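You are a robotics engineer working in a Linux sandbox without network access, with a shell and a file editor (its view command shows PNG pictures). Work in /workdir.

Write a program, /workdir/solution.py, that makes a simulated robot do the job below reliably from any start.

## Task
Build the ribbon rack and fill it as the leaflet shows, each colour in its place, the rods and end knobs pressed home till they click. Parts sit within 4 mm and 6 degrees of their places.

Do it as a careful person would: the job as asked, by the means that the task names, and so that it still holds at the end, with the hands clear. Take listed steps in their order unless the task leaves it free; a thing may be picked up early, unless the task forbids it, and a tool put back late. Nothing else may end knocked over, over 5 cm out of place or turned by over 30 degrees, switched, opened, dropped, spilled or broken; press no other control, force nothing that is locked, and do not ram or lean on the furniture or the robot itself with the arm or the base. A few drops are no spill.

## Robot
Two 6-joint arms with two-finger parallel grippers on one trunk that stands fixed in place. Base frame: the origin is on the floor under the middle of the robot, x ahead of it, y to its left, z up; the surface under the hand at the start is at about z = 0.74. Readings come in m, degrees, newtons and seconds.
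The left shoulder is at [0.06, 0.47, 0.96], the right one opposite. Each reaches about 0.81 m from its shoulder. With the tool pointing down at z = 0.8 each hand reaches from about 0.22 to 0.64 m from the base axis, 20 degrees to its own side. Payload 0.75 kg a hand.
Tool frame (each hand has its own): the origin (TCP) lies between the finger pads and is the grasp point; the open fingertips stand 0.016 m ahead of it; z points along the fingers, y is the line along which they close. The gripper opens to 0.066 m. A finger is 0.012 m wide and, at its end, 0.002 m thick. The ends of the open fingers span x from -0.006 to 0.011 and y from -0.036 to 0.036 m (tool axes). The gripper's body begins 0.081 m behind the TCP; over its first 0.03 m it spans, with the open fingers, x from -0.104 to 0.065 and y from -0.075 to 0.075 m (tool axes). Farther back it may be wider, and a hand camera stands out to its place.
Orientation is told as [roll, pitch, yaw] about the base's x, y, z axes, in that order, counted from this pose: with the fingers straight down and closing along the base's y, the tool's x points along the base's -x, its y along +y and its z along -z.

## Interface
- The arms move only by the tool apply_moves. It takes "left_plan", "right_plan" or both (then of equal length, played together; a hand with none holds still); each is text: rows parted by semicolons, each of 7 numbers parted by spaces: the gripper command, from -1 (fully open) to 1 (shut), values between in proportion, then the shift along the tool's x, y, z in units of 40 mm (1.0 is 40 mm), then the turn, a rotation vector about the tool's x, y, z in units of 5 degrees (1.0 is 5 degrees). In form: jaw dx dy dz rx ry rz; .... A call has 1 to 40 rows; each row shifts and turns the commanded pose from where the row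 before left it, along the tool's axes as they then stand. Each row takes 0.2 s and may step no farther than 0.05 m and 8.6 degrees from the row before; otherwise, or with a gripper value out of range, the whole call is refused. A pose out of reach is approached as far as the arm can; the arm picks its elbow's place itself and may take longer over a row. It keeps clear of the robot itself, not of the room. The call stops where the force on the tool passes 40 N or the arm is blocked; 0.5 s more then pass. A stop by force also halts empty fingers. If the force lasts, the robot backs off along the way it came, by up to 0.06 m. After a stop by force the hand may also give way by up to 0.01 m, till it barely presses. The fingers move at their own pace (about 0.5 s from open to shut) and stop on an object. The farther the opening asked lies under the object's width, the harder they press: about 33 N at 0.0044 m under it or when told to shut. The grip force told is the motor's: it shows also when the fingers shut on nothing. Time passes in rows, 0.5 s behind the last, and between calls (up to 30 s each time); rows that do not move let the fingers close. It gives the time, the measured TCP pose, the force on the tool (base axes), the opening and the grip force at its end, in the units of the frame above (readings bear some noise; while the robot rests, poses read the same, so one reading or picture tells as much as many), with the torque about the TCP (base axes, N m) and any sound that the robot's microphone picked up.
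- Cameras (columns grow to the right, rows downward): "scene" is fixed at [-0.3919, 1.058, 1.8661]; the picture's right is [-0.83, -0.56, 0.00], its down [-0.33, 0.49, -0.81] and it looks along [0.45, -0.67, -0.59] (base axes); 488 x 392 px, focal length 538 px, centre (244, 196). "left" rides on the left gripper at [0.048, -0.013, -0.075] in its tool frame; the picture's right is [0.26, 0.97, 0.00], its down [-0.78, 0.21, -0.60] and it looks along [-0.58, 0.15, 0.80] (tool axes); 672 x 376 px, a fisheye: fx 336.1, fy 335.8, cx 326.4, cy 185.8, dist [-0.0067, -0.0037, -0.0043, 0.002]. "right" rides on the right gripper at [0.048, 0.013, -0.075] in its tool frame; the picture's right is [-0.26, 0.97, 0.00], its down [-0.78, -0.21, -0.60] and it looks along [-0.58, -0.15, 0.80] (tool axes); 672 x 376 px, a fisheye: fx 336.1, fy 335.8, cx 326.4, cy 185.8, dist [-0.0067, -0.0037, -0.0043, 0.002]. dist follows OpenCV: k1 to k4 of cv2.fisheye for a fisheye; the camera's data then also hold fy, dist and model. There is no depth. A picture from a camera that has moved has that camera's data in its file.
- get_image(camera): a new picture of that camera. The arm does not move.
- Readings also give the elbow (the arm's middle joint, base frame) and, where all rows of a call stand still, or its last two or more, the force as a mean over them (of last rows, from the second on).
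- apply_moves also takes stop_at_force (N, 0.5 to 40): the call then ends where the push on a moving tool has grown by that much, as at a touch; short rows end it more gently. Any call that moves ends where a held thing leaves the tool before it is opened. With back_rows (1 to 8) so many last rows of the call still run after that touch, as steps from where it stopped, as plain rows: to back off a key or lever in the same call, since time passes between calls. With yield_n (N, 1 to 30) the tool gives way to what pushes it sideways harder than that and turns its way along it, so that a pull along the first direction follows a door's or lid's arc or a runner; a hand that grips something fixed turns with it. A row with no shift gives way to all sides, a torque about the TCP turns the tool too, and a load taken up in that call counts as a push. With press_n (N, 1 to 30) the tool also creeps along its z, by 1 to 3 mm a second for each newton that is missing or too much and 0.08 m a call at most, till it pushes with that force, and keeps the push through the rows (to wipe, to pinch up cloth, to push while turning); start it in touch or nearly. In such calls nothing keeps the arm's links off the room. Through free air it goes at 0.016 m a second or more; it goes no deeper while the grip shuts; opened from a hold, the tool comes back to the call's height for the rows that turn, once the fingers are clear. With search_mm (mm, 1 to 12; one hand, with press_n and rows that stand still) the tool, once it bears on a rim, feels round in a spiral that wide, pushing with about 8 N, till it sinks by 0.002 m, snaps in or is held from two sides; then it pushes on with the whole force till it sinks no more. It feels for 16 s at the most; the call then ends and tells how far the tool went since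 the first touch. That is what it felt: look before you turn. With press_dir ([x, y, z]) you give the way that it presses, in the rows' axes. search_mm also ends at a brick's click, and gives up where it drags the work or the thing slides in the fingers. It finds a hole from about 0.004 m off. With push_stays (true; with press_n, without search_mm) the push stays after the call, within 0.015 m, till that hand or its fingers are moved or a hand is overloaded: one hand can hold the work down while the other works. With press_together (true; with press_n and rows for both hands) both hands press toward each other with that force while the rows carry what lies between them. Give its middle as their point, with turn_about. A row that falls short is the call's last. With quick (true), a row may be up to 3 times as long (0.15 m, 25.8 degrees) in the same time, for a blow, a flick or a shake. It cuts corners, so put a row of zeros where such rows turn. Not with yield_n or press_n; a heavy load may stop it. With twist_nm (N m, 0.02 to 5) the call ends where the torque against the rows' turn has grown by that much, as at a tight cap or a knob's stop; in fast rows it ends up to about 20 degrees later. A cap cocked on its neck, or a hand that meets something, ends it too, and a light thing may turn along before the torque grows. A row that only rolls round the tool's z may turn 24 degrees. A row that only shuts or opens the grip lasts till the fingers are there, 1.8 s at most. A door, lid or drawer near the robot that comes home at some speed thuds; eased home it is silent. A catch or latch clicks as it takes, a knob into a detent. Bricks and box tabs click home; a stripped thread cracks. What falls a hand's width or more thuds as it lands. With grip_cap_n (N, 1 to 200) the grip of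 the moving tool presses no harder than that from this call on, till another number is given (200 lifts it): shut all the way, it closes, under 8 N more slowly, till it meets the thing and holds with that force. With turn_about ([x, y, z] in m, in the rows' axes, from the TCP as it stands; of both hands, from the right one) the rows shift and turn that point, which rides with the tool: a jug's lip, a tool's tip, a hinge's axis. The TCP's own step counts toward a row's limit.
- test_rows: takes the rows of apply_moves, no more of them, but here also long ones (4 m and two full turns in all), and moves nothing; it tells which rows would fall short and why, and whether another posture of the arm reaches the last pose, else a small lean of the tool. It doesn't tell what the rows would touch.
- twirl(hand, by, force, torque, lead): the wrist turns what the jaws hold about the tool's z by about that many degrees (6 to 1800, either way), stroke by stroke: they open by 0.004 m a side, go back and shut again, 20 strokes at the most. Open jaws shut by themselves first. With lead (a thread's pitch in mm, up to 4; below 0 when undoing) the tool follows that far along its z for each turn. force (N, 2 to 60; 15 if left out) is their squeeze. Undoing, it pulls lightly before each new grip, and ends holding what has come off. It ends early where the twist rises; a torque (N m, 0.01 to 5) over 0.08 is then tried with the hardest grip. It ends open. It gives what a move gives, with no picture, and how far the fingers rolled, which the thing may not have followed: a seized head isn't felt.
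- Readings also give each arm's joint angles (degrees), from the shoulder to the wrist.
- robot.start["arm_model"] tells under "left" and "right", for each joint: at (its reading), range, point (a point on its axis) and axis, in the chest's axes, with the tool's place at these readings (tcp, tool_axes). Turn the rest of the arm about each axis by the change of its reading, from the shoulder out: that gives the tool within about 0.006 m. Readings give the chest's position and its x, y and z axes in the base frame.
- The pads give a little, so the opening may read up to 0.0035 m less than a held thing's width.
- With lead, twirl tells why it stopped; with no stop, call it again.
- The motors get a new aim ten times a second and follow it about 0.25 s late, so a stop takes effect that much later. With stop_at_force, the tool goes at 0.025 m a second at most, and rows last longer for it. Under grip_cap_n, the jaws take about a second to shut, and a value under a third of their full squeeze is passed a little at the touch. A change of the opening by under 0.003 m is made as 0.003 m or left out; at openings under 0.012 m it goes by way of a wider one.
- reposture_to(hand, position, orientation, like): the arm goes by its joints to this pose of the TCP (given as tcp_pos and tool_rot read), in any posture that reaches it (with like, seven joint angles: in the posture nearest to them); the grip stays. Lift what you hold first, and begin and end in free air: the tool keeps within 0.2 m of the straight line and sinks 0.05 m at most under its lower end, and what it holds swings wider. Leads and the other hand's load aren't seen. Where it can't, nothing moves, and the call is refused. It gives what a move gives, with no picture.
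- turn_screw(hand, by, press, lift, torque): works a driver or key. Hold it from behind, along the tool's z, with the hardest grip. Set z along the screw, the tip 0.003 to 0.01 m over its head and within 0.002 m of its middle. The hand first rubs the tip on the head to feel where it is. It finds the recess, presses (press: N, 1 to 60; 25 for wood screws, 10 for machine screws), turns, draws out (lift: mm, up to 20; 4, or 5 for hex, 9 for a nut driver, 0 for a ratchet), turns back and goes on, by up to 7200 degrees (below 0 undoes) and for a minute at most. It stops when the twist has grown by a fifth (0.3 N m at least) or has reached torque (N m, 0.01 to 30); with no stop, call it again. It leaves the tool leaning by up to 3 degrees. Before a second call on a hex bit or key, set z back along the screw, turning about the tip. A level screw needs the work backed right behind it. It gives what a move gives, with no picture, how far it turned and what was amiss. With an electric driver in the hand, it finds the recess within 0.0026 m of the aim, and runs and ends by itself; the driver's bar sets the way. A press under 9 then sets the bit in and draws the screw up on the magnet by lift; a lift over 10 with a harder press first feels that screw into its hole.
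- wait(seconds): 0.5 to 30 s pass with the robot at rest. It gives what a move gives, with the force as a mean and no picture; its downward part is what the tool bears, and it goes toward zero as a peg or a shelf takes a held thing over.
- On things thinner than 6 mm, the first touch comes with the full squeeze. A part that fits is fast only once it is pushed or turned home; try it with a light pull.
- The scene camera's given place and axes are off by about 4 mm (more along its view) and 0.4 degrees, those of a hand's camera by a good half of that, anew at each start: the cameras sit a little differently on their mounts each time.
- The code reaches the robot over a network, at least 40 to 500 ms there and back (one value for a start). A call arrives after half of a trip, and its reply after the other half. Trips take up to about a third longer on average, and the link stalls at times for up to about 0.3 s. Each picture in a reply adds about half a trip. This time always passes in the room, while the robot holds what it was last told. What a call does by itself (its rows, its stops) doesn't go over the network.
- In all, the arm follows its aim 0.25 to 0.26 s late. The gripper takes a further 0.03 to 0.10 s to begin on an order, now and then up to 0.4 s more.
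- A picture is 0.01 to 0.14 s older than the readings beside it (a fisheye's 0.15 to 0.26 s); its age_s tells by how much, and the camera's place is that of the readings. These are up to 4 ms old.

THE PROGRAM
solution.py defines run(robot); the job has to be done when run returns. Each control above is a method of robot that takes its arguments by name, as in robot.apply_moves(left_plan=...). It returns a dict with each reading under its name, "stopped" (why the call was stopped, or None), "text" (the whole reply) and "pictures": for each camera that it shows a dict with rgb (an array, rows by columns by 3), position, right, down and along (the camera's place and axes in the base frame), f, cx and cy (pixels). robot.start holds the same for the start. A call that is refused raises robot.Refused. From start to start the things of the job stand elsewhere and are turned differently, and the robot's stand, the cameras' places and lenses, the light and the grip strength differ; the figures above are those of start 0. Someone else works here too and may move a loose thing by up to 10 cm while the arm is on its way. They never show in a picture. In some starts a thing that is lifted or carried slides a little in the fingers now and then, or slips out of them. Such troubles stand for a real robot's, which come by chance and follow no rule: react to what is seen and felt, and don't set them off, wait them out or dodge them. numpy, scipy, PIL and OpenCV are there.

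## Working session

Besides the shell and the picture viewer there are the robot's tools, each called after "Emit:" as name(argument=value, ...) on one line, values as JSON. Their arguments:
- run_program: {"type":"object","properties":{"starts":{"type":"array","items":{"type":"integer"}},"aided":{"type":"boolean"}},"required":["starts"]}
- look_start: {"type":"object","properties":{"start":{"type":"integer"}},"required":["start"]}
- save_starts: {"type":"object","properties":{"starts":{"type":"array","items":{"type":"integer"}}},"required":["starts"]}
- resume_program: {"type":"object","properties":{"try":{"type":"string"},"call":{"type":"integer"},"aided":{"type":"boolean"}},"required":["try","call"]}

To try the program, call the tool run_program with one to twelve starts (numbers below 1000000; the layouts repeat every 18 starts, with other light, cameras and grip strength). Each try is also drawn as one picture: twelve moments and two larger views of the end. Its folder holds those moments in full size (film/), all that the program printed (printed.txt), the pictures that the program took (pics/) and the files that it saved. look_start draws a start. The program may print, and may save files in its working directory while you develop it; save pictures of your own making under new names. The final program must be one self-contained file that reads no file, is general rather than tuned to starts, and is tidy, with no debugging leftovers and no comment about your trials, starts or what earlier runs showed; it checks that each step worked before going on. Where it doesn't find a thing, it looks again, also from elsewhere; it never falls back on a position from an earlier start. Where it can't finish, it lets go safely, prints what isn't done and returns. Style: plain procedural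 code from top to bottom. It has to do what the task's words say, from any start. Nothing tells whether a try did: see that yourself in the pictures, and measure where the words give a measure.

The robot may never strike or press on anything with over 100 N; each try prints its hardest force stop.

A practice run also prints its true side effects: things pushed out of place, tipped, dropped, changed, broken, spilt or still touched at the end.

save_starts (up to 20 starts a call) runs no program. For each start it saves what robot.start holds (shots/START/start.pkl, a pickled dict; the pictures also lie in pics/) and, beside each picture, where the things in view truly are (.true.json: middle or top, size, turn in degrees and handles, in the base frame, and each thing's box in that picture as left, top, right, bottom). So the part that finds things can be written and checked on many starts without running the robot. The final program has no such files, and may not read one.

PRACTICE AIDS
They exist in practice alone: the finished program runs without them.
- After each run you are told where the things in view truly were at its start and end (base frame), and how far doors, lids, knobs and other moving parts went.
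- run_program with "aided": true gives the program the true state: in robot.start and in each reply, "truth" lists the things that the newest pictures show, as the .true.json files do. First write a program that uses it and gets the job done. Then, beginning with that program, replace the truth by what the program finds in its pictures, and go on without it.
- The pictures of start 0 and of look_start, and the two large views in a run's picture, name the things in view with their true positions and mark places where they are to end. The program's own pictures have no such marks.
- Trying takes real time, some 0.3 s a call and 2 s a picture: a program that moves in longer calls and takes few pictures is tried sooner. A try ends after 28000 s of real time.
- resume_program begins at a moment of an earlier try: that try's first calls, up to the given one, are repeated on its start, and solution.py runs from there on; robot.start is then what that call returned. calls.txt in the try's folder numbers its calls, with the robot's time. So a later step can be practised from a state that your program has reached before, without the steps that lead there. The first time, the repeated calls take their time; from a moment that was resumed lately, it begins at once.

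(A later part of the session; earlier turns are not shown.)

```bash
cd /workdir/w; cat p8_job.py
```

```text
# ---------------------------------------------------------------- looking round

def nearest_hand(point):
    """The hand that looks at a point best: an empty one, and the nearer."""
    return min(HANDS, key=lambda hand: np.linalg.norm(shoulder(hand) - point) + 0.3 * bool(held_by(hand)))


def view_of(point, distance, swung=0, hand=None):
    """Takes a picture of a point from above. Gives it unfitted."""
    hand = hand or nearest_hand(point)
    clear_way(hand, gaze(point, distance, bearing(hand, point) + swung, 35))
    T = plan_gaze(hand, point, distance, bearing(hand, point) + swung, 35)
    travel({hand: T}, {} if held_by(hand) else {hand: OPEN})
    return snap(hand)


def survey():
    """Finds the mat, the tray and the base, and reads the spools' colours."""
    spots = {"left": np.array([0.45, 0.26, TABLE]), "right": np.array([0.45, -0.38, TABLE])}
    for number, (azimuth, slant) in enumerate(((0, 27), (-25, 35), (25, 35), (0, 15), (-45, 40), (45, 40))):
        if number >= 3 and not lost("mat") and not lost("tray") and all(things[name]["sure"] for name in SPOOLS):
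            break
        travel({hand: gaze(spots[hand], 0.42, azimuth, slant) for hand in HANDS})
        for hand, name, middle in (("left", "mat", -0.1 * Y), ("right", "tray", 0 * Y)):
            view = snap(hand)
            if seen(follow([view], [name]), name, 0.7, 30) or find_holder(view, name, spots[hand] - middle, range(-30, 31, 5)):
                spots[hand] = apply(where(name), middle)
                if name == "tray":
                    read_colours(view)
    if lost("mat") or lost("tray"):
        raise Trouble("the mat or the tray is not in sight")
    world["middle"] = (apply(where("mat"), -0.0965 * Y) + where("tray")[:3, 3]) / 2
    put("stand", None, pose(None, world["middle"]), spread(0, 0))
    things["base"]["pose"] = pose(None, world["middle"])
    things["bar"]["pose"] = where("mat") @ shift(*BAR_HOME)
    locate("base")
    compare_arms()
    locate("bar")


def compare_arms():
    """Lets both hands find the base, which tells how the arms stand to each other."""
    for hand in HANDS:
        at = arms[hand]["at"]
        world["cov"][at, at][10:13, 10:13] += np.eye(3) * (5 * MM) ** 2
    for hand in sorted(HANDS, key=lambda hand: hand != nearest_hand(where("base")[:3, 3])):
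        for swung in (0, 25, -25):
            spot = where("base")[:3, 3]
            if find_holder(view_of(spot, 0.33, swung, hand), "base", spot, heading(where("base")) + np.arange(-10, 11, 5)):
                break


def recognise(view, name, spot):
    """Whether a picture shows a thing: where it was, in its holder that has been moved, or by itself."""
    carrier = root(name)
    follow([view], [name])
    if carrier in HOLDERS and (lost(name) or agreement(view["marks"], carrier)[1] < 0.7 or carrier not in view["marks"]):
        bare = carrier == "base" and family("base") == ["base"]
        yaws = range(0, 180, 6) if bare else heading(where(carrier)) + np.arange(-45, 46, 5)
        if not find_holder(view, carrier, spot + where(carrier)[:3, 3] - where(name)[:3, 3], yaws):
            return False
    if name in HOLDERS or (not lost(name) and seen(view["marks"], name, 0.7, 10)):
        return True
    return find_loose(view, name, spot)


def locate(name):
    """Finds a thing: looks where it last was, from several sides, and then all over the table."""
    last = where(name)[:3, 3]
    last = np.array([np.clip(last[0], 0.3, 0.62), last[1], min(last[2], TABLE + 0.03)])
    others = sorted((world["middle"] + [x, y, 0] for x in (-0.08, 0.1) for y in (-0.5, -0.3, -0.1, 0.1, 0.3, 0.5)),
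                    key=lambda spot: np.linalg.norm(spot - last))
    big = name in HOLDERS or name == "upright"
    for spot, swung in [(last, 0), (last, 40), (last, -40)] + [(spot, 0) for spot in others]:
        if not recognise(view_of(spot, 0.38 if big else 0.3, swung), name, spot):
            continue
        spot = where(name)[:3, 3]
        for swung in (-30, 30):
            if recognise(view_of(spot, 0.33 if big else 0.2, swung), name, spot) and np.linalg.norm(where(name)[:3, 3] - spot) < 0.02:
                return
    raise Trouble(f"the {name} is not in sight")


# ---------------------------------------------------------------- placing the base
# The base is drawn over the table, till both arms reach all of the rack.

BRIDGE = BASE_SIZE[1] - SLOT_Y - SLOT_HALF
DRAG, DRAG_RADIUS = 8.0, 0.09      # the base's friction in N, and its lever about the middle
PINCH_TWIST = 27                   # by so many degrees the fingers turn on the base before it turns with them


def rack_ease(B):
    """How easily the arms reach the farthest places of a rack whose base lies at B, and the nearest past the slab."""
    needs = [("left", [tool_pose((0.026, 0.075, 0.09), 0, lean) for lean in (15, 30, 45)])]
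    for x, z in ((-0.058, 0.045), (0.087, 0.115)):
        needs.append(("left", [tool_pose((x, 0.097, z), yaw, lean) for yaw in (-60, -75, -90) for lean in (45, 55)]))
        needs.append(("right", [pose(turn(Y, -roll), (x, 0.046, z)) @ tool_pose((0, 0, 0), 90, 22) for roll in (0, 20, 40)]))
    nearest = apply(B, np.array([BAR_X, BAR_Y - BAR_LEGS, 0]) * MM)[0] / MM
    return min([nearest - 230] + [max(ease(hand, B @ T) for T in poses) for hand, poses in needs])


def level_pose(x, y, yaw):
    return pose(turn(Z, yaw), [x, y, TABLE + BASE_SIZE[2] * MM])


def slide_path(corners):
    """Poses of the base, close together, along a line through some (x, y, yaw)."""
    path = []
    for a, b in zip(corners, corners[1:]):
        count = int(max(np.hypot(*np.subtract(b, a)[:2]) / 0.01, abs(b[2] - a[2]) / 5)) + 1
        path += [level_pose(*values) for values in np.linspace(a, b, count + 1)[1:]]
    return path


def plan_slide():
    """The way to a pose of the base at which the rack is in easy reach."""
    B, middle = where("base"), world["middle"]
    here = np.array([B[0, 3], B[1, 3], heading(B)])
    points = skin(things["base"]["shape"])
    points = points[(points[:, 2] < -0.015) & (abs(points[:, :2]) > [0.115, 0.105]).any(1)]
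    around = obstacles("base", family("left") + family("right"))

    def room(T):
        return clearance(apply(moved(T, Z * 0.002), points), around, 0.02, 0)

    goals = [(x, y, yaw) for x in middle[0] + np.arange(-0.085, 0.021, 0.015) for y in middle[1] + np.arange(-0.07, 0.071, 0.01)
             for yaw in range(-20, 21, 10)]
    worths = [min(rack_ease(level_pose(*goal)), 32) - 40 * np.hypot(*(goal - here)[:2]) - abs(goal[2]) / 10
              - abs(wrap(goal[2] - here[2])) / 20 - 1500 * max(0, 0.014 - room(level_pose(*goal))) for goal in goals]
    goal = np.array(goals[int(np.argmax(worths))])
    if 60 < here[2] - goal[2] or here[2] - goal[2] < -130:
        here[2] = here[2] % 360
    ways = [[here, goal]]
    ways += [[here, (x, y, here[2]), (x, y, goal[2]), goal] for x in middle[0] - np.array([0.03, 0.06])
             for y in middle[1] + np.arange(-0.03, 0.031, 0.01)]
    paths = [slide_path(corners) for corners in ways]
    return max(paths, key=lambda path: min(0.012, *map(room, path[2:] + path[-1:])) - len(path) * 2e-4)


def bridge_grips():
    """The ways to pinch the strip between the base's slot and its edge."""
    middle = (SLOT_Y + SLOT_HALF + BASE_SIZE[1]) / 2
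    return [style((SLOT_X + x, middle, -8), yaw, lean, 8, BRIDGE, abs(lean - 25) / 100 + abs(x) / 150, play=7)
            for lean in (-20, 0, 15, 30, 45) for yaw in (0, 180) for x in (0, -25, 25)]


def drag_to(hand, goal):
    """Draws the base a short way, leading by the force and the torque that its friction takes."""
    B, G = where("base"), on("base", hand)
    twist = to_twist(inverse(B) @ goal)
    drag = unit([twist[0], twist[1], twist[5] * DRAG_RADIUS]) * DRAG
    push_with(hand, B[:3, :2] @ drag[:2], B[:3, 3], Z * drag[2] * DRAG_RADIUS)
    arms[hand]["weight"] = 2
    hand_over("base", hand)
    try:
        drive({hand: [T @ G for T in line(B, goal, 6, 2.5)]}, rest=1, free=False)
    finally:
        push_with(hand)
        things["base"].update(parent=None, pose=where("base"))
    if not find_pinched(hand) or apart(where("base"), goal)[0] > 0.05:
        raise Trouble("the base has not followed the hand")
    log("   drag", tw(on("base", hand)).round(1), "short", tw(inverse(where("base")) @ goal).round(1), "base", tw(where("base")).round(1), "T", world["reply"][hand + "_wrist_torque"], "gap %.1f" % (arms[hand]["gap"] / MM))


def find_pinched(hand):
    """Looks how the base has turned between the fingers."""
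    B, pinch = where("base"), on("base", hand)[:3, 3]
    turned = [B @ pose(turn(Z, angle), pinch) @ pose(None, -pinch) for angle in (0, -7, 7, -14, 14)]
    things["base"]["lost"], view = True, snap(hand)
    try_poses(view, "base", [level_pose(*T[:2, 3], heading(T)) for T in turned], level(3, 3, 0.5, 0.5))
    return seen(view["marks"], "base", 0.65, 40)


def release_base(hand, way):
    """Turns the fingers square to the slot again, so that they cannot jam in it, and takes them out."""
    arms[hand]["weight"] = 0
    reset_aim(hand, arms[hand]["aim"], 1.5)
    for _ in range(3):
        G = pose(way["grasp"][:3, :3], on("base", hand)[:3, 3])
        drive({hand: line(where(hand), where("base") @ G, 6, 4)}, free=False)
        if arms[hand]["gap"] < way["width"] + MM:
            break
        find_pinched(hand)
    log("   release", tw(on("base", hand)).round(1), "gap %.1f" % (arms[hand]["gap"] / MM))
    grip(hand, max(way["opening"], arms[hand]["gap"] + 4 * MM))
    move(hand, where(hand) @ shift(0, 0, -45), 8)
    put("base", None, level_pose(*where("base")[:2, 3], heading(where("base"))), spread([2, 2, 0.1], [0.05, 0.05, 1]))


def slide_base(path):
    """Draws the base along as much of a path as one hand can follow."""
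    options, around = [], obstacles("base", family("left") + family("right"))
    yawed = np.cumsum([wrap(heading(B) - heading(A)) for A, B in zip([where("base")] + path, path)])
    for hand in HANDS:
        for way in bridge_grips():
            G, points = way["grasp"], hand_points(hand, way["opening"])
            tools = [B @ pose(turn(Z, np.clip(yaw, -PINCH_TWIST, PINCH_TWIST)) @ G[:3, :3], G[:3, 3]) for B, yaw in zip(path, yawed)]
            eases = np.minimum.accumulate([min(ease(hand, where("base") @ G @ shift(0, 0, -back)) for back in (0, 30))]
                                          + [min(ease(hand, T), ease(hand, B @ G)) for B, T in zip(path, tools)])
            count = 0
            while count < len(path) and eases[count + 1] > 8 and clearance(apply(tools[count], points), around) > 4 * MM:
                count += 1
            options.append((count + min(eases[count], 20) / 5 - 4 * way["cost"], count, hand, way))
    _, count, hand, way = max(options, key=lambda option: option[0])
    if count < 1:
        raise Trouble("no hand reaches the base's slot")
    log("   slide", hand, count, "of", len(path), tw(way["grasp"]).round())
    make_room(OTHER[hand])
    travel({hand: raised(hand, where("base") @ way["grasp"], TABLE + 0.1)}, {hand: way["opening"]})
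    for back in (28, 0):
        unsettle("base", 2, 1)
        marks = look(hand, ["base"])
        if not seen(marks, "base", 0.65, 60) or not seen(marks, "base", 0.4, 30, [HOLLOW]):
            raise Trouble("the base is not where it was")
        move(hand, where("base") @ way["grasp"] @ shift(0, 0, -back), 15 if back else 6)
    try:
        grip(hand, 0, 4)
        if abs(arms[hand]["gap"] - way["width"] + MM) > 3 * MM:
            raise Trouble("the base is not between the fingers")
        for last in list(range(4, count - 1, 5)) + [count - 1]:
            drag_to(hand, path[last])
    finally:
        release_base(hand, way)
    for name in HOLDERS:
        unsettle(name, 3, 1)
    look(hand, ["base"])


def place_base():
    for attempt in range(8):
        if rack_ease(where("base")) > (22 if attempt < 3 else 14) and abs(heading(where("base"))) < 30:
            return
        try:
            slide_base(plan_slide())
        except Trouble as trouble:
            print(f"base: {trouble}")
            locate("base")
    raise Trouble("the base would not come within reach")
```

```bash
cd /workdir/w; cat p9_main.py
```

```text
# ---------------------------------------------------------------- picking parts up

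places = {}      # for each part, in the leaflet's order: what it goes on, its pose there, the way in, how many mm it goes in


def list_places():
    places.clear()
    places["upright"] = "base", shift(SLOT_X, SLOT_Y, 0.5), -Z, TENON
    for rod, (x, z) in zip(RODS, ROD_HOLES):
        places[rod] = "upright", shift(x, -UPRIGHT_HALF, z), Y, PEG
    for rod, end, colours in zip(RODS, ROD_ENDS, LEAFLET):
        for k, colour in enumerate(colours):
            name = next(name for name in SPOOLS if things[name]["shape"]["colour"] == colour and name not in places)
            face = COLLAR + 2 + SPOOL_WIDTH * k
            places[name] = rod, shift(0, -face - SPOOL_WIDTH / 2, 0), Y, end - face
    for rod, end, knob in zip(RODS, ROD_ENDS, KNOBS):
        places[knob] = rod, shift(0, -end, 0), Y, KNOB_HALF
    places["bar"] = "base", shift(BAR_X, BAR_Y, BAR_SHOULDER), -Z, BAR_FOOT - BAR_SHOULDER


def place_of(name, out=0, aside=(0, 0, 0)):
    """A part's place in the room, some mm out along its way in."""
    parent, seat, way, _ = places[name]
    return where(parent) @ seat @ shift(*(aside - way * out))


def short_by(name):
    """How many mm a part still has to go in."""
    return -(inverse(place_of(name)) @ where(name))[:3, 3] @ places[name][2] / MM


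def aim_at(hand, name, out, aside=(0, 0, 0)):
    return place_of(name, out, aside) @ on(name, hand)


def check_hold(hands, name, also=()):
    """Lets some hands look how a part lies in the fingers."""
    unsettle(name, 1.5, 1.5)
    marks = follow([snap(hand) for hand in hands], [name, *also])
    if not seen(marks, name, 0.6, 8):
        raise Trouble(f"the {name} does not lie in the fingers as it did")
    return marks


def let_go(hand, back=50):
    arms[hand]["weight"] = 0
    grip(hand, min(OPEN, arms[hand]["gap"] + RELEASE + MM), 2)
    move(hand, where(hand) @ shift(0, 0, -back), 15)


def close_in(hand, name, way, counted):
    """From before a grasp: looks, moves in, shuts the fingers and lets the part ride on the hand."""
    G, planned = way["grasp"], where(name)
    for back in (24, 0):
        unsettle(root(name), 1.5, 0.5)
        marks = look(hand, [name])
        distance, angle = apart(planned, where(name))
        if not seen(marks, name, 0.6, 8) or distance > 0.015 or angle > 15:
            raise Trouble(f"the {name} is not where it was")
        move(hand, where(name) @ G @ shift(0, 0, -back), 20 if back else 10)
    grip(hand, 0, 4)
    if abs(arms[hand]["gap"] - way["width"] + MM) > 3 * MM:
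        grip(hand, way["opening"])
        move(hand, where(hand) @ shift(0, 0, -50), 15)
        raise Trouble(f"the {name} is not between the fingers")
    unsettle(root(name), 1.5, 0.5)
    off = to_twist(on(hand, name) @ G) * [1, 0, 1, 0, 1, 0]
    A = adjoint(counted)
    put(name, hand, from_twist(off) @ inverse(counted), A @ spread([1, 0.15, 1], [0.4, 1.5, 0.4]) @ A.T)
    arms[hand]["weight"] = 2.5 * (name == "upright")


def take(hand, name, way, counted, meet):
    """One step of a plan: a hand takes a part from where it lies, or from the other hand at a meeting pose."""
    other, before = OTHER[hand], way["grasp"] @ shift(0, 0, -65)
    log("step", hand, name, "merit", round(way["merit"], 2), "G", tw(way["grasp"]).round(), "q", joints_for(hand, (where(name) if meet is None else meet) @ way["grasp"]).round())
    if things[name]["parent"] == hand:
        put(name, hand, inverse(counted), adjoint(counted) @ spread(1, 1) @ adjoint(counted).T)
    elif meet is None:
        clear_way(hand, where(name) @ way["grasp"])
        travel({hand: where(name) @ before}, {hand: way["opening"]})
        close_in(hand, name, way, counted)
        move(hand, raised(hand, where(hand), where(hand)[2, 3] + 0.04), 12)
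    else:
        travel({hand: meet @ before}, {hand: way["opening"]})
        travel({other: meet @ on(name, other)})
        check_hold([other], name)
        close_in(hand, name, way, counted)
        let_go(other)


def fetch(name, hands):
    """Gets a part into one of these hands, held so that it can be put in its place. Gives that hand."""
    for _ in range(3):
        steps, ready = plan_carry(name, place_of(name), hands)
        for hand, way, counted, meet in steps:
            take(hand, name, way, counted, meet)
        if ready:
            return hand
        check_hold([hand], name)
    put_down(hand)
    raise Trouble(f"there is no way to hold the {name} for its place")


# ---------------------------------------------------------------- putting parts in

NUDGES = [(0, 0), (0, 0), (-1.2, 0), (0, -1.2), (0, 1.2), (1.2, 0)]
PRESSED = RODS + KNOBS


def look_at_rack(hand):
    unsettle("base", 1.5, 0.5)
    marks = look(hand, ["base"])
    if agreement(marks, "base")[1] < 0.65:
        raise Trouble("the rack is not where it was")
    return marks


def post_watcher(hand, name):
    """Brings the other hand to where it sees a held part's place from the side."""
    parent, seat, _, depth = places[name]
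    other, tools = OTHER[hand], [aim_at(hand, name, out) for out in (0, depth + 35, depth + 70)]
    spot, distance, azimuth = place_of(name)[:3, 3], 0.2, 0
    if parent == "base":
        spot, distance, azimuth = apply(where("base"), seat[:3, 3] * [1, 1, 0]), 0.25, 75 * SIDE[other]
    T = plan_gaze(other, spot, distance, heading(where("base")) + azimuth, 55, tools)
    clear_way(other, T)
    travel({other: T}, {other: OPEN})
    look_at_rack(other)


def watch(hand, name):
    """Looks at a held part and at the rack; both hands do, unless it is a spool."""
    unsettle("base", 1, 0.3)
    if name != "upright":
        relax("upright", places["upright"][1], 0.75, spread([0.3, 0.3, 0.2], [0.8, 0.1, 0.25]))
    parent = places[name][0]
    if parent in RODS:
        relax(parent, places[parent][1], 0.75, spread([0.15, 0.3, 0.15], [0.6, 0, 0.6]))
    if agreement(check_hold([hand] if name in SPOOLS else [OTHER[hand], hand], name, ["base"]), "base")[1] < 0.65:
        raise Trouble("the rack is not where it was")


def line_up(hand, name, out, aside):
    for _ in range(4):
        move(hand, aim_at(hand, name, out, aside), 10)
        watch(hand, name)
        distance, angle = apart(where(hand), aim_at(hand, name, out, aside))
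        if distance < 3.5 * MM and angle < 2.5:
            return
    raise Trouble(f"the {name} does not line up with its place")


def yielding(hand, name):
    """The arm gives more in some directions than in others. Gives how far aside a hand has to aim, for each mm
    that it aims ahead, to push a part straight in."""
    T, way = place_of(name), places[name][2]
    J = joint_twists(hand, joints_for(hand, aim_at(hand, name, 0)))
    J = T[:3, :3].T @ (J[:3] - skew(T[:3, 3]) @ J[3:])
    give = J @ (way @ J / STIFFNESS)
    return give / (give @ way) - way


def wiggle(hand, name):
    """Works a part that has caught some mm further in, by a straight push with small circles."""
    aside = yielding(hand, name)
    aside *= min(4, 3.5 / np.linalg.norm(aside))
    circles = [turn(places[name][2], angle) @ unit(aside) * 1.5 for angle in range(0, 720, 60)]
    drive({hand: [aim_at(hand, name, short_by(name) - 4, aside + off) for off in circles + [0, -aside / 3]]}, free=False)
    watch(hand, name)
    log("   wiggled", name, aside.round(1), tw(inverse(place_of(name)) @ where(name)).round(1))


def enter(hand, name):
    """Brings a held part past the rim at which it could catch. A close fit is aimed a little to the side from
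    which the part slides toward its hole when it touches."""
    _, _, way, depth = places[name]
    rim = depth - TIP * (name in SPOOLS)
    for u, v in NUDGES:
        aside = u * X + v * np.cross(X, way) + (name not in SPOOLS) * unit(yielding(hand, name))
        line_up(hand, name, depth + 7, aside)
        log("   lined up", name, aside.round(1), tw(inverse(place_of(name, depth + 7, aside)) @ where(name)).round(1), "hold", tw(on(hand, name)).round(1))
        for deep, enough in ((8, 4),) if name in SPOOLS else ((4.5, 1.5), (8.5, 4.5)):
            move(hand, aim_at(hand, name, rim - deep, aside * (deep < 8.5)), 3, free=False)
            watch(hand, name)
            log("   entered", name, deep, round(rim - short_by(name), 1), tw(inverse(place_of(name)) @ where(name)).round(1))
            if short_by(name) > rim - enough - 1:
                wiggle(hand, name)
            if short_by(name) > rim - enough:
                break
        else:
            return
        back_out(hand, name)
    raise Trouble(f"the {name} catches at its place")


def back_out(hand, name):
    way = place_of(name)[:3, :3] @ places[name][2]
    move(hand, moved(where(hand), -way * (places[name][3] + 14 - short_by(name)) * MM), 5, free=False)


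def brace_at(off):
    return where("upright") @ shift(0, off, 0) @ world["brace"]


def steady(name, G):
    """Sets the left hand's shut fingertips behind the upright, in line with a part that the right hand will
    press with its tool at G."""
    parent, seat = places[name][:2]
    world["brace"] = plan_brace((seat if parent == "upright" else places[parent][1])[:3, 3], place_of(name) @ G)
    log("   brace", tw(world["brace"]).round())
    travel({"left": brace_at(30)}, {"left": 0})
    for off in (7, 1):
        look_at_rack("left")
        move("left", brace_at(off), 10, free=off > 1)


def press(name, G, most):
    """Presses a rod or a knob home against the left hand, harder and harder, till it clicks."""
    axis = where("upright")[:3, 1]
    try:
        for force in range(4, most + 1, 4):
            if world["clicked"]:
                break
            push_with("left", -axis * (force + 4), apply(where("left"), [0.004, 0, 0.0157]))
            push_with("right", axis * force, place_of(name)[:3, 3])
            drive({"left": [brace_at(0)], "right": [place_of(name) @ G]}, free=False)
            log("   push", force, "short", tw(inverse(place_of(name)) @ where("right") @ inverse(G)).round(1))
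    except Trouble as trouble:
        print(f"{name}: {trouble}")
    for hand in HANDS:
        push_with(hand)
    drive({"left": [brace_at(2)], "right": [where("right")]}, free=False)
    things[name]["fast"] = world["clicked"]


def shove(name):
    """Presses a knob that sits on its rod home with the right hand's shut fingertips."""
    ways = [style((0, -KNOB_HALF - 6, 0), 90, lean, 11, 0, 0, play=0) for lean in (35, 45, 55)]
    G = max(grasp_options("right", name, place_of(name, -5), ways), key=lambda way: way["merit"])["grasp"]
    world["clicked"] = False
    steady(name, G)
    travel({"right": place_of(name, 25) @ G}, {"right": 0})
    for out in (9, 3):
        look_at_rack("right")
        move("right", place_of(name, out) @ G, 8, free=out > 3)
    press(name, G, 32)
    move("right", place_of(name, 25) @ G, 10, free=False)


def insert(name):
    """Takes a part to its place, puts it in and lets go."""
    parent, seat, _, depth = places[name]
    hand = fetch(name, HANDS if name == "upright" else ["right"])
    mark("held " + name)
    if name in SPOOLS:
        clear_way(hand, aim_at(hand, name, 0))
    else:
        post_watcher(hand, name)
    travel({hand: aim_at(hand, name, depth + 35)})
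    watch(hand, name)
    world["clicked"] = False
    try:
        enter(hand, name)
        if name in PRESSED:
            steady(name, on(name, hand))
            press(name, on(name, hand), 32 if name in RODS else 12)
            if name in RODS and not things[name]["fast"]:
                raise Trouble(f"the {name} has not clicked")
        else:
            move(hand, aim_at(hand, name, -2.5 * (parent == "base")), 8 if name in SPOOLS else 4, free=False)
            if name not in SPOOLS:
                watch(hand, name)
            log("   seated", name, tw(inverse(place_of(name)) @ where(name)).round(1))
            if short_by(name) > (3 if name in SPOOLS else 1.5):
                wiggle(hand, name)
            if short_by(name) > 3 or not near_place(name, 6):
                raise Trouble(f"the {name} stops short of its place")
    except Trouble:
        if held_by(hand) and short_by(name) < depth + 5:
            back_out(hand, name)
        raise
    if name in SPOOLS:
        put(name, parent, seat @ shift(0, 0, -1.8), spread([0.3, 1, 0.2], [1, 0, 1]))
    else:
        put(name, parent, seat, spread([0.3, 1, 0.3], 1) if name in PRESSED else spread(1, 1))
    let_go(hand)
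    marks = look_at_rack(hand)
    log("   placed", name, "%d/%.2f" % support(marks.get(name, NO_MARKS)), tw(inverse(place_of(name)) @ where(name)).round(1), "base", tw(where("base")).round(1))
    if not seen(marks, name, 0.6, 8) or not in_place(name):
        raise Trouble(f"the {name} is not seen in its place")


def near_place(name, mm):
    T = inverse(place_of(name)) @ where(name)
    return np.linalg.norm(T[:3, 3]) < mm * MM and abs(T[1, 1]) > np.cos(6 * DEG)


def in_place(name):
    """Whether a part lies in its place, as far as is known."""
    return not lost(name) and root(name) == "base" and near_place(name, 4.5)


def done(name):
    return in_place(name) and (name not in PRESSED or things[name].get("fast"))


def install(name):
    for attempt in range(6):
        try:
            if attempt:
                for hand in HANDS:
                    make_room(hand)
                locate("base")
                if attempt > 1:
                    compare_arms()
                if things[name]["parent"] not in HANDS:
                    locate(name)
            if not in_place(name):
                insert(name)
            if name in KNOBS and not things[name].get("fast"):
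                shove(name)
            if not done(name):
                raise Trouble(f"the {name} has not clicked")
            mark("done " + name)
            return
        except Trouble as trouble:
            print(f"{name}: {trouble}")
            log("TROUBLE", name, trouble)
    raise Trouble(f"the {name} would not go in")


# ---------------------------------------------------------------- the job

def put_down(hand):
    """Sets what a hand holds on a free spot of the table."""
    around, points = obstacles(hand), hand_points(hand, arms[hand]["gap"], True)
    poses = [tool_pose(world["middle"] + [x, y, 0], bearing(hand, world["middle"] + [x, y, 0]), 15)
             for x in np.arange(-0.14, 0.2, 0.04) for y in np.arange(-0.5, 0.51, 0.04)]
    poses = [moved(T, Z * (TABLE + 2 * MM - apply(T, points)[:, 2].min())) for T in poses]
    T = max(poses, key=lambda T: min(clearance(apply(T, points), around, 0.05, 0), ease(hand, T) / 200))
    clear_way(hand, T)
    travel({hand: moved(T, Z * 0.03)})
    move(hand, T, 6, free=False)
    hand_over(held_by(hand), None)
    let_go(hand)


def inspect():
    """Looks at the rack from both sides. Gives the parts that are not in their places."""
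    counts = {name: np.zeros(2) for name in places}
    for hand, azimuth in (("right", 50), ("left", -40)):
        make_room(OTHER[hand])
        travel({hand: plan_gaze(hand, apply(where("base"), [0, 0.02, 0.05]), 0.3, azimuth, 45)}, {hand: OPEN})
        for name, marks in look_at_rack(hand).items():
            points, share = support(marks)
            counts[name] = counts.get(name, 0) + np.array([points, points * share])
    log("   inspect", {name: counts[name].round() for name in places})
    return [name for name in places if not done(name) or counts[name][1] < 0.4 * counts[name][0] - 4]


def build():
    survey()
    list_places()
    mark("surveyed")
    place_base()
    mark("based")
    for name in places:
        install(name)


def run(robot):
    start_arms(robot)
    add_parts()
    job()


def job():
    try:
        build()
        wrong = inspect()
    except (Trouble, world["robot"].Refused) as trouble:
        print(f"Given up: {trouble}.")
        log("GIVEN UP", trouble)
        wrong = [name for name in places if not done(name)] or ["the rack"]
    for hand in HANDS:
        try:
            if held_by(hand):
                put_down(hand)
            make_room(hand)
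        except Trouble as trouble:
            print(f"{hand} hand: {trouble}")
    print("Not done: " + ", ".join(wrong) if wrong else "The rack is built and filled.")
```

```bash
cd /workdir/w; cat p5_move.py p6_plan.py
```

```text
# ---------------------------------------------------------------- moving
# A joint rests short of its command: it sags under the arm's weight, and friction holds it within a band.
# A second filter follows the commanded pose, the sags and the bands, and the commands lead by that lag.

LAG = np.array([-2.6, -1.5, -1.0, -1.0, 0.15, 1.04, 0.43, 0.16, 0.21, 0.13])     # four sags a metre, six bands
LAG_SPREAD = np.array([0.35, 0.5, 2.0, 2.0, 0.03, 0.12, 0.07, 0.04, 0.04, 0.04])
AIM_NOISE = spread(0.55, 0.15)
STIFFNESS = np.array([2.8, 4.2, 4.0, 1.15, 2.7, 0.23])                           # N m a degree
OPEN = 66 * MM


class Trouble(Exception):
    """A step has not worked."""


def start_arms(robot):
    start_filter(robot.start)
    world.update(robot=robot, reply=robot.start)
    for hand, arm in arms.items():
        arm.update(opening=OPEN, ways=np.zeros(6), lag=LAG, weight=0, push=np.zeros(6), sighted=False,
                   lag_cov=np.diag(np.r_[np.zeros(6), LAG_SPREAD] ** 2))
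        reset_aim(hand, resting_aim(hand), 0.7)


def joint_twists(hand, q):
    """The tool's twist in the room for a degree of each joint."""
    _, points, axes = links(hand, q)
    return np.column_stack([np.cross(points, axes), axes]).T * DEG


def lag_slopes(hand, q, ways):
    T, points, axes = links(hand, q)
    lever = np.einsum("ij,ij->i", np.cross(Z, T[:3, 3] - T[:3, 2] * 0.1 - points), axes)
    return np.hstack([np.diag(lever)[:, 1:5], np.diag(ways * [1, 0.2 + 1.8 * lever[1], 1, 1, 1, 1])])


def lag(hand, q, ways):
    """By how many degrees the commands lie ahead of the joints."""
    arm = arms[hand]
    T = links(hand, q)[0]
    force = arm["push"][:3] + Z * arm["weight"]
    wrench = np.r_[force, np.cross(T[:3, 3], force) + arm["push"][3:]]
    return lag_slopes(hand, q, ways) @ arm["lag"] + wrench @ joint_twists(hand, q) / DEG / STIFFNESS


def push_with(hand, force=(0, 0, 0), point=(0, 0, 0), torque=(0, 0, 0)):
    """From now on the commands lead by as much as a hand needs for a force at a point of the room and a torque."""
    arms[hand]["push"] = np.r_[force, np.cross(point - where(hand)[:3, 3], force) + torque]


def resting_aim(hand):
    """The command that keeps an arm where it is."""
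    q = joints_for(hand, arms[hand]["read"])
    return links(hand, q + lag(hand, q, np.zeros(6)))[0]


def reset_aim(hand, T, share):
    """Takes T for the commanded pose, give or take a share of the bands and sags."""
    arm = arms[hand]
    q = joints_for(hand, T)
    A = joint_twists(hand, q) * share * (arm["lag"][4:] + 0.4)
    arm.update(aim=T, lag_cov=block_diag(A @ A.T, arm["lag_cov"][6:, 6:]))


def learn_lag(hand, before):
    """Corrects the lags by the joints that have clearly moved the way they were led."""
    arm = arms[hand]
    q = joints_for(hand, arm["read"])
    ahead = joints_for(hand, arm["aim"]) - q - lag(hand, q, np.zeros(6))
    beyond = abs(ahead) > lag(hand, q, np.ones(6)) - lag(hand, q, np.zeros(6)) + 0.2
    led = (arm["ways"] != 0) & ((abs(q - before) > 0.4) | arm["far"])
    arm["ways"], led = np.where(beyond & ~led, np.sign(ahead), arm["ways"]), led | beyond
    if not led.any():
        return
    to_joints = np.linalg.inv(joint_twists(hand, q))
    A = np.hstack([-to_joints, lag_slopes(hand, q, arm["ways"])])[led]
    noise = to_joints @ adjoint(arm["read"])
    noise = (noise @ AIM_NOISE @ noise.T + np.eye(6) * 0.06 ** 2)[np.ix_(led, led)]
    cov = arm["lag_cov"] + np.diag(np.r_[np.zeros(6), LAG_SPREAD * 0.06] ** 2)
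    A0 = adjoint(arm["read"])
    cov[:6, :6] += A0 @ spread(0.1, 0.02) @ A0.T
    miss = (joints_for(hand, arm["aim"]) - q - lag(hand, q, arm["ways"]))[led]
    if miss @ np.linalg.solve(A @ cov @ A.T + noise, miss) > 30:
        cov[:6, :6] += A0 @ spread(2, 0.4) @ A0.T
    gain = cov @ A.T @ np.linalg.inv(A @ cov @ A.T + noise)
    change = gain @ miss
    arm.update(aim=from_twist(change[:6]) @ arm["aim"], lag=arm["lag"] + change[6:], lag_cov=cov - gain @ A @ cov)


def reading_for(hand, T):
    """What the readings say when the tool is truly at T."""
    distance, angle = apart(where(hand), T)
    T = T @ from_twist(-to_twist(things[hand]["pose"]) * np.exp(-(distance + angle * 0.003) / 0.06))
    read = T
    for _ in range(3):
        read = read @ inverse(true_tool(hand, read)[0]) @ T
    return read


def line(A, B, step=30, twist=5):
    """Poses on the straight way from A to B, one for each row; step in mm, twist in degrees."""
    distance, angle = apart(A, B)
    count = int(max(distance / (step * MM), angle / twist)) + 1
    return [blend(A, B, (k + 1) / count) for k in range(count)]


def sweep(hand, A, B):
    """Poses on the way from A to B by the joints."""
    a, b = joints_for(hand, A), joints_for(hand, B)
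    poses = [links(hand, a + (b - a) * part)[0] for part in np.linspace(0, 1, 7)]
    distance, angle = np.sum([apart(P, Q) for P, Q in zip(poses, poses[1:])], axis=0)
    count = int(max(distance / 0.04, angle / 7.5)) + 1
    return [links(hand, a + (b - a) * (k + 1) / count)[0] for k in range(count - 1)] + [B]


def rows_for(hand, path, opening):
    """The rows that take the tool along a path of true poses."""
    arm, rows = arms[hand], []
    reached, ways, run = joints_for(hand, arm["read"]), np.zeros(6), np.zeros(6)
    for T in path:
        q = joints_for(hand, reading_for(hand, T))
        step = np.where(abs(q - reached) > 0.05, q - reached, 0)
        run = np.where(step * run < 0, step, run + step)
        ways, reached = np.sign(run), reached + step
        for aim in line(arm["aim"], links(hand, q + lag(hand, q, ways))[0], 49, 8.4):
            rows.append(np.r_[1 - 2 * opening / OPEN, to_twist(inverse(arm["aim"]) @ aim) / np.repeat([0.04, 5 * DEG], 3)])
            arm["aim"] = aim
    arm.update(ways=np.where(abs(run) > 0.5, ways, 0), far=abs(run) > 2)
    return rows


def held_by(hand):
    return next((name for name, thing in things.items() if thing["parent"] == hand and not name.startswith(hand)), None)


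def listen(reply):
    sounds = " ".join(line for line in reply["text"].split("\n") if line.startswith("heard"))
    world["clicked"] = world.get("clicked") or "snap" in sounds or "click" in sounds
    return reply


def take_reply(reply):
    world["reply"] = listen(reply)
    for hand in HANDS:
        note_pose(hand, read_pose(reply, hand))
        note_gap(hand, reply[hand + "_finger_gap"])


def drive(paths, openings=None, rest=2, free=True, **options):
    """Takes the hands along their paths of true poses. free: they are not meant to touch anything."""
    plans, before = {}, {hand: joints_for(hand, arms[hand]["read"]) for hand in paths}
    for hand, path in paths.items():
        arms[hand]["opening"] = (openings or {}).get(hand, arms[hand]["opening"])
        plans[hand] = rows_for(hand, path, arms[hand]["opening"])
    count = max(len(rows) for rows in plans.values()) + rest
    for hand, rows in plans.items():
        rows += [np.r_[1 - 2 * arms[hand]["opening"] / OPEN, np.zeros(6)]] * (count - len(rows))
    for first in range(0, count, 40):
        texts = {hand + "_plan": "; ".join(" ".join(f"{value:.6f}" for value in row) for row in rows[first:first + 40])
                 for hand, rows in plans.items()}
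        take_reply(world["robot"].apply_moves(**texts, **options))
        stopped, cut_short = world["reply"]["stopped"], any("out of reach" in key for key in world["reply"])
        for hand in HANDS:
            if stopped:
                reset_aim(hand, arms[hand]["read"], 0.7)
            elif cut_short and hand in paths:
                reset_aim(hand, resting_aim(hand), 4)
            name = held_by(hand)
            if name and arms[hand]["gap"] < 5 * MM:
                things[name].update(parent=None, pose=where(name), lost=True)
                arms[hand]["weight"] = 0
                raise Trouble(f"the {name} has slipped from the fingers")
        if stopped:
            raise Trouble(f"a move was stopped: {stopped}")
        if cut_short:
            return
    for hand in paths:
        if free:
            learn_lag(hand, before[hand])


def move(hand, T, step=30, **options):
    drive({hand: line(where(hand), T, step, min(5, step / 2))}, **options)


def grip(hand, opening, rest=3):
    drive({hand: []}, {hand: opening}, rest)


def snap(hand):
    view = make_view(hand, listen(world["robot"].get_image(camera=hand))["pictures"][hand])
    if not arms[hand]["sighted"]:
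        arms[hand]["sighted"] = find_eye(view) > 0.9
    return view


def look(hand, sought=()):
    return follow([snap(hand)], sought)


def tool_pose(p, yaw=0, pitch=0):
    """A pose with the fingers down, then swung forward by pitch and turned by yaw."""
    return pose(turn(Z, yaw) @ turn(Y, -pitch) @ DOWN, p)


# ---------------------------------------------------------------- free space

def depths(solid, points):
    """About how far points, in a solid's frame, lie outside it."""
    if "planes" in solid:
        return (points @ solid["planes"].T - solid["offsets"]).max(1)
    along = (points - solid["start"]) @ solid["axis"]
    across = np.linalg.norm(points - solid["start"] - np.outer(along, solid["axis"]), axis=1)
    return np.maximum(across - solid["radius"], np.maximum(-along, along - solid["length"]))


def skin(form):
    """Points spread over a shape's surface."""
    if "skin" not in form:
        found = []
        for solid in form["solids"]:
            cell, corners = np.clip(solid["reach"] / 6, 4 * MM, 14 * MM), solid["corners"]
            parts = np.linspace(0, 1, int(2 * solid["reach"] / cell) + 2)[:, None, None, None]
            points = np.vstack([corners, (corners[:, None] * parts + corners * (1 - parts)).reshape(-1, 3)])
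            points = points[depths(solid, points) > -MM]
            found.append(points[np.unique((points / cell).round(), axis=0, return_index=True)[1]])
        form["skin"] = np.vstack(found)
    return form["skin"]


def solids_of(parts):
    """The solids of some shapes at their poses, each with the room's pose in its frame; their middles and reaches."""
    found = [(solid, inverse(T), apply(T, solid["centre"])) for form, T in parts for solid in form["solids"]]
    return found, np.array([middle for _, _, middle in found]), np.array([solid["reach"] for solid, _, _ in found])


def obstacles(hand, but=()):
    """The solids that a hand has to keep clear of."""
    return solids_of([(thing["shape"], where(name)) for name, thing in things.items()
                      if thing["shape"] and not lost(name) and not riding(name, hand) and name not in but])


def hand_points(hand, opening, loaded=False):
    """Points of a hand and, if loaded, of what it holds, in the tool's frame."""
    points = [skin(things[hand]["shape"])]
    points += [skin(things[f"{hand} finger {side}"]["shape"]) + Y * side * opening / 2 for side in (-1, 1)]
    points += [apply(thing["pose"], skin(thing["shape"])) for name, thing in things.items()
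               if loaded and thing["parent"] == hand and not name.startswith(hand)]
    return np.vstack(points)


def clearance(points, around, enough=0.03, floor=TABLE):
    """How far points of the room stay from the table and from some obstacles, up to enough."""
    solids, middles, reaches = around
    least = min(enough, points[:, 2].min() - floor)
    outside = np.maximum(np.maximum(points.min(0) - middles, middles - points.max(0)), 0)
    for k in np.flatnonzero(np.linalg.norm(outside, axis=1) < reaches + enough):
        least = min(least, depths(solids[k][0], apply(solids[k][1], points)).min())
    return least


def arm_gap(hand, T, other_tool):
    """The distance between the middle lines of the two forearms and wrists, with the tools at these poses."""
    lines, parts = [], np.linspace(0, 1, 8)[:, None]
    for one, P in ((hand, T), (OTHER[hand], other_tool)):
        elbow, wrist = links(one, joints_for(one, P))[1][2:4]
        lines.append(np.vstack([wrist + (end - wrist) * parts for end in (elbow, apply(P, -0.08 * Z))]))
    return np.linalg.norm(lines[0][:, None] - lines[1], axis=2).min()


def raised(hand, T, height):
    """A pose lifted to a height, and drawn toward the shoulder where the arm needs that."""
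    T = moved(T, Z * max(0, height - T[2, 3]))
    inward = unit((shoulder(hand) - T[:3, 3]) * [1, 1, 0])
    return next((P for P in (moved(T, inward * k * 0.01) for k in range(20)) if ease(hand, P) > 2), T)


def route(hand, T, opening):
    """The lowest path to a pose that keeps well clear of everything."""
    here, around = where(hand), obstacles(hand)
    points, best = hand_points(hand, opening, True), None
    away = []
    if not held_by(hand) and clearance(apply(here, points), around) < 6 * MM:
        away = [P for P in line(here, here @ shift(0, 0, -35), 18) if ease(hand, P) > -4]
        here = away[-1] if away else here
    wanted = min([0.02] + [clearance(apply(P, points), around) - 2 * MM for P in (here, T)])
    gap = min([0.165] + [arm_gap(hand, P, where(OTHER[hand])) - 5 * MM for P in (here, T)])
    for height in (0, 0.86, 0.91, 0.96, 1.01, 1.06)[3 * any(map(lost, HOLDERS)):]:
        over = [raised(hand, P, height) if P[2, 3] < height else P for P in (here, T)]
        path = sweep(hand, *over)
        path = line(here, over[0], 35) * (over[0] is not here) + path + line(over[1], T, 35) * (over[1] is not T)
        checks = [blend(A, B, part) for A, B in zip([here] + path, path) for part in (0.5, 1)]
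        spare = min(clearance(apply(P, points), around) - min(0.02, wanted + 0.15 * min(apart(P, here)[0], apart(P, T)[0]))
                    for P in checks)
        spare = min([spare] + [(arm_gap(hand, P, where(OTHER[hand])) - gap) / 2 for P in path])
        if best is None or spare > best[0]:
            best = spare, path
        if spare >= 0:
            break
    return away + best[1]


def travel(goals, openings=None):
    """Takes hands to their goals through free space."""
    openings = openings or {}
    drive({hand: route(hand, T, max(arms[hand]["gap"], openings.get(hand, 0))) for hand, T in goals.items()}, openings)
    for hand, T in goals.items():
        if apart(where(hand), T)[0] > 0.03:
            raise Trouble(f"the {hand} hand has not got where it should")


def make_room(hand):
    """Takes a hand up to its own side."""
    T = tool_pose([0.3, -0.36 * SIDE[hand], 1.03], 20 * SIDE[hand], 10)
    if apart(where(hand), T)[0] > 0.03:
        travel({hand: T})


def clear_way(hand, T):
    """Takes the other hand away if it is near the way to a pose."""
    if min(arm_gap(hand, P, where(OTHER[hand])) for P in sweep(hand, where(hand), T)[1:] + [T]) < 0.2:
        make_room(OTHER[hand])


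def gaze(target, distance, azimuth, slant):
    """The tool's pose at which its camera has a target in the clear part of its picture."""
    R = tool_pose(target, azimuth, slant - 27)
    return R @ pose(None, -turn(Y, -27) @ Z * distance) @ shift(-48, 0, 75)


def bearing(hand, point):
    """The direction in which a point lies from a hand's shoulder."""
    way = point - shoulder(hand)
    return np.arctan2(way[1], way[0]) / DEG


def hand_solids(hand, G, opening):
    """A hand's solids as obstacles, with its tool at G."""
    parts = [(things[hand]["shape"], G)]
    parts += [(things[f"{hand} finger {side}"]["shape"], G @ pose(None, Y * side * opening / 2)) for side in (-1, 1)]
    return solids_of(parts)


def in_the_way(eye, target, around):
    """Whether an obstacle stands between an eye and a point, some way short of that point."""
    ray, length = unit(target - eye)[None], np.linalg.norm(target - eye) - 0.035
    return any(crosses(solid, apply(T, eye), ray @ T[:3, :3].T, np.array([length]))[0] for solid, T, _ in around[0])


def plan_gaze(hand, target, distance, azimuth, slant, other_tools=()):
    """A pose with a clear view of a target, near to the wanted one. other_tools: where the other hand will be."""
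    other = OTHER[hand]
    groups = [obstacles(hand, [name for name in things if other_tools and riding(name, other)])]
    groups += [hand_solids(other, T, OPEN) for T in other_tools]
    points, best = hand_points(hand, arms[hand]["gap"], True), (0, None)
    for cost, further, swung, tilted in sorted((further / 0.5 + abs(swung) / 200 + abs(tilted) / 120, further, swung, tilted)
                                               for further in (0, 0.05, 0.11) for swung in range(-90, 91, 15)
                                               for tilted in (-30, -15, 0, 12)):
        T = gaze(target, distance + further, azimuth + swung, slant + tilted)
        worth = min(ease(hand, T) / 15, 1) * np.exp(-cost)
        if worth > best[0]:
            worth *= min([(clearance(apply(T, points), group, 0.05) - 0.02) / 0.03 for group in groups]
                         + [(arm_gap(hand, T, P) - 0.16) / 0.05 for P in other_tools])
        if worth > best[0]:
            worth *= 0.3 if any(in_the_way(apply(T, [0.048, 0, -0.075]), target, group) for group in groups) else 1
            best = max(best, (worth, T), key=lambda option: option[0])
    if best[1] is None:
        raise Trouble(f"the {hand} hand finds no place to look from")
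    return best[1]
```

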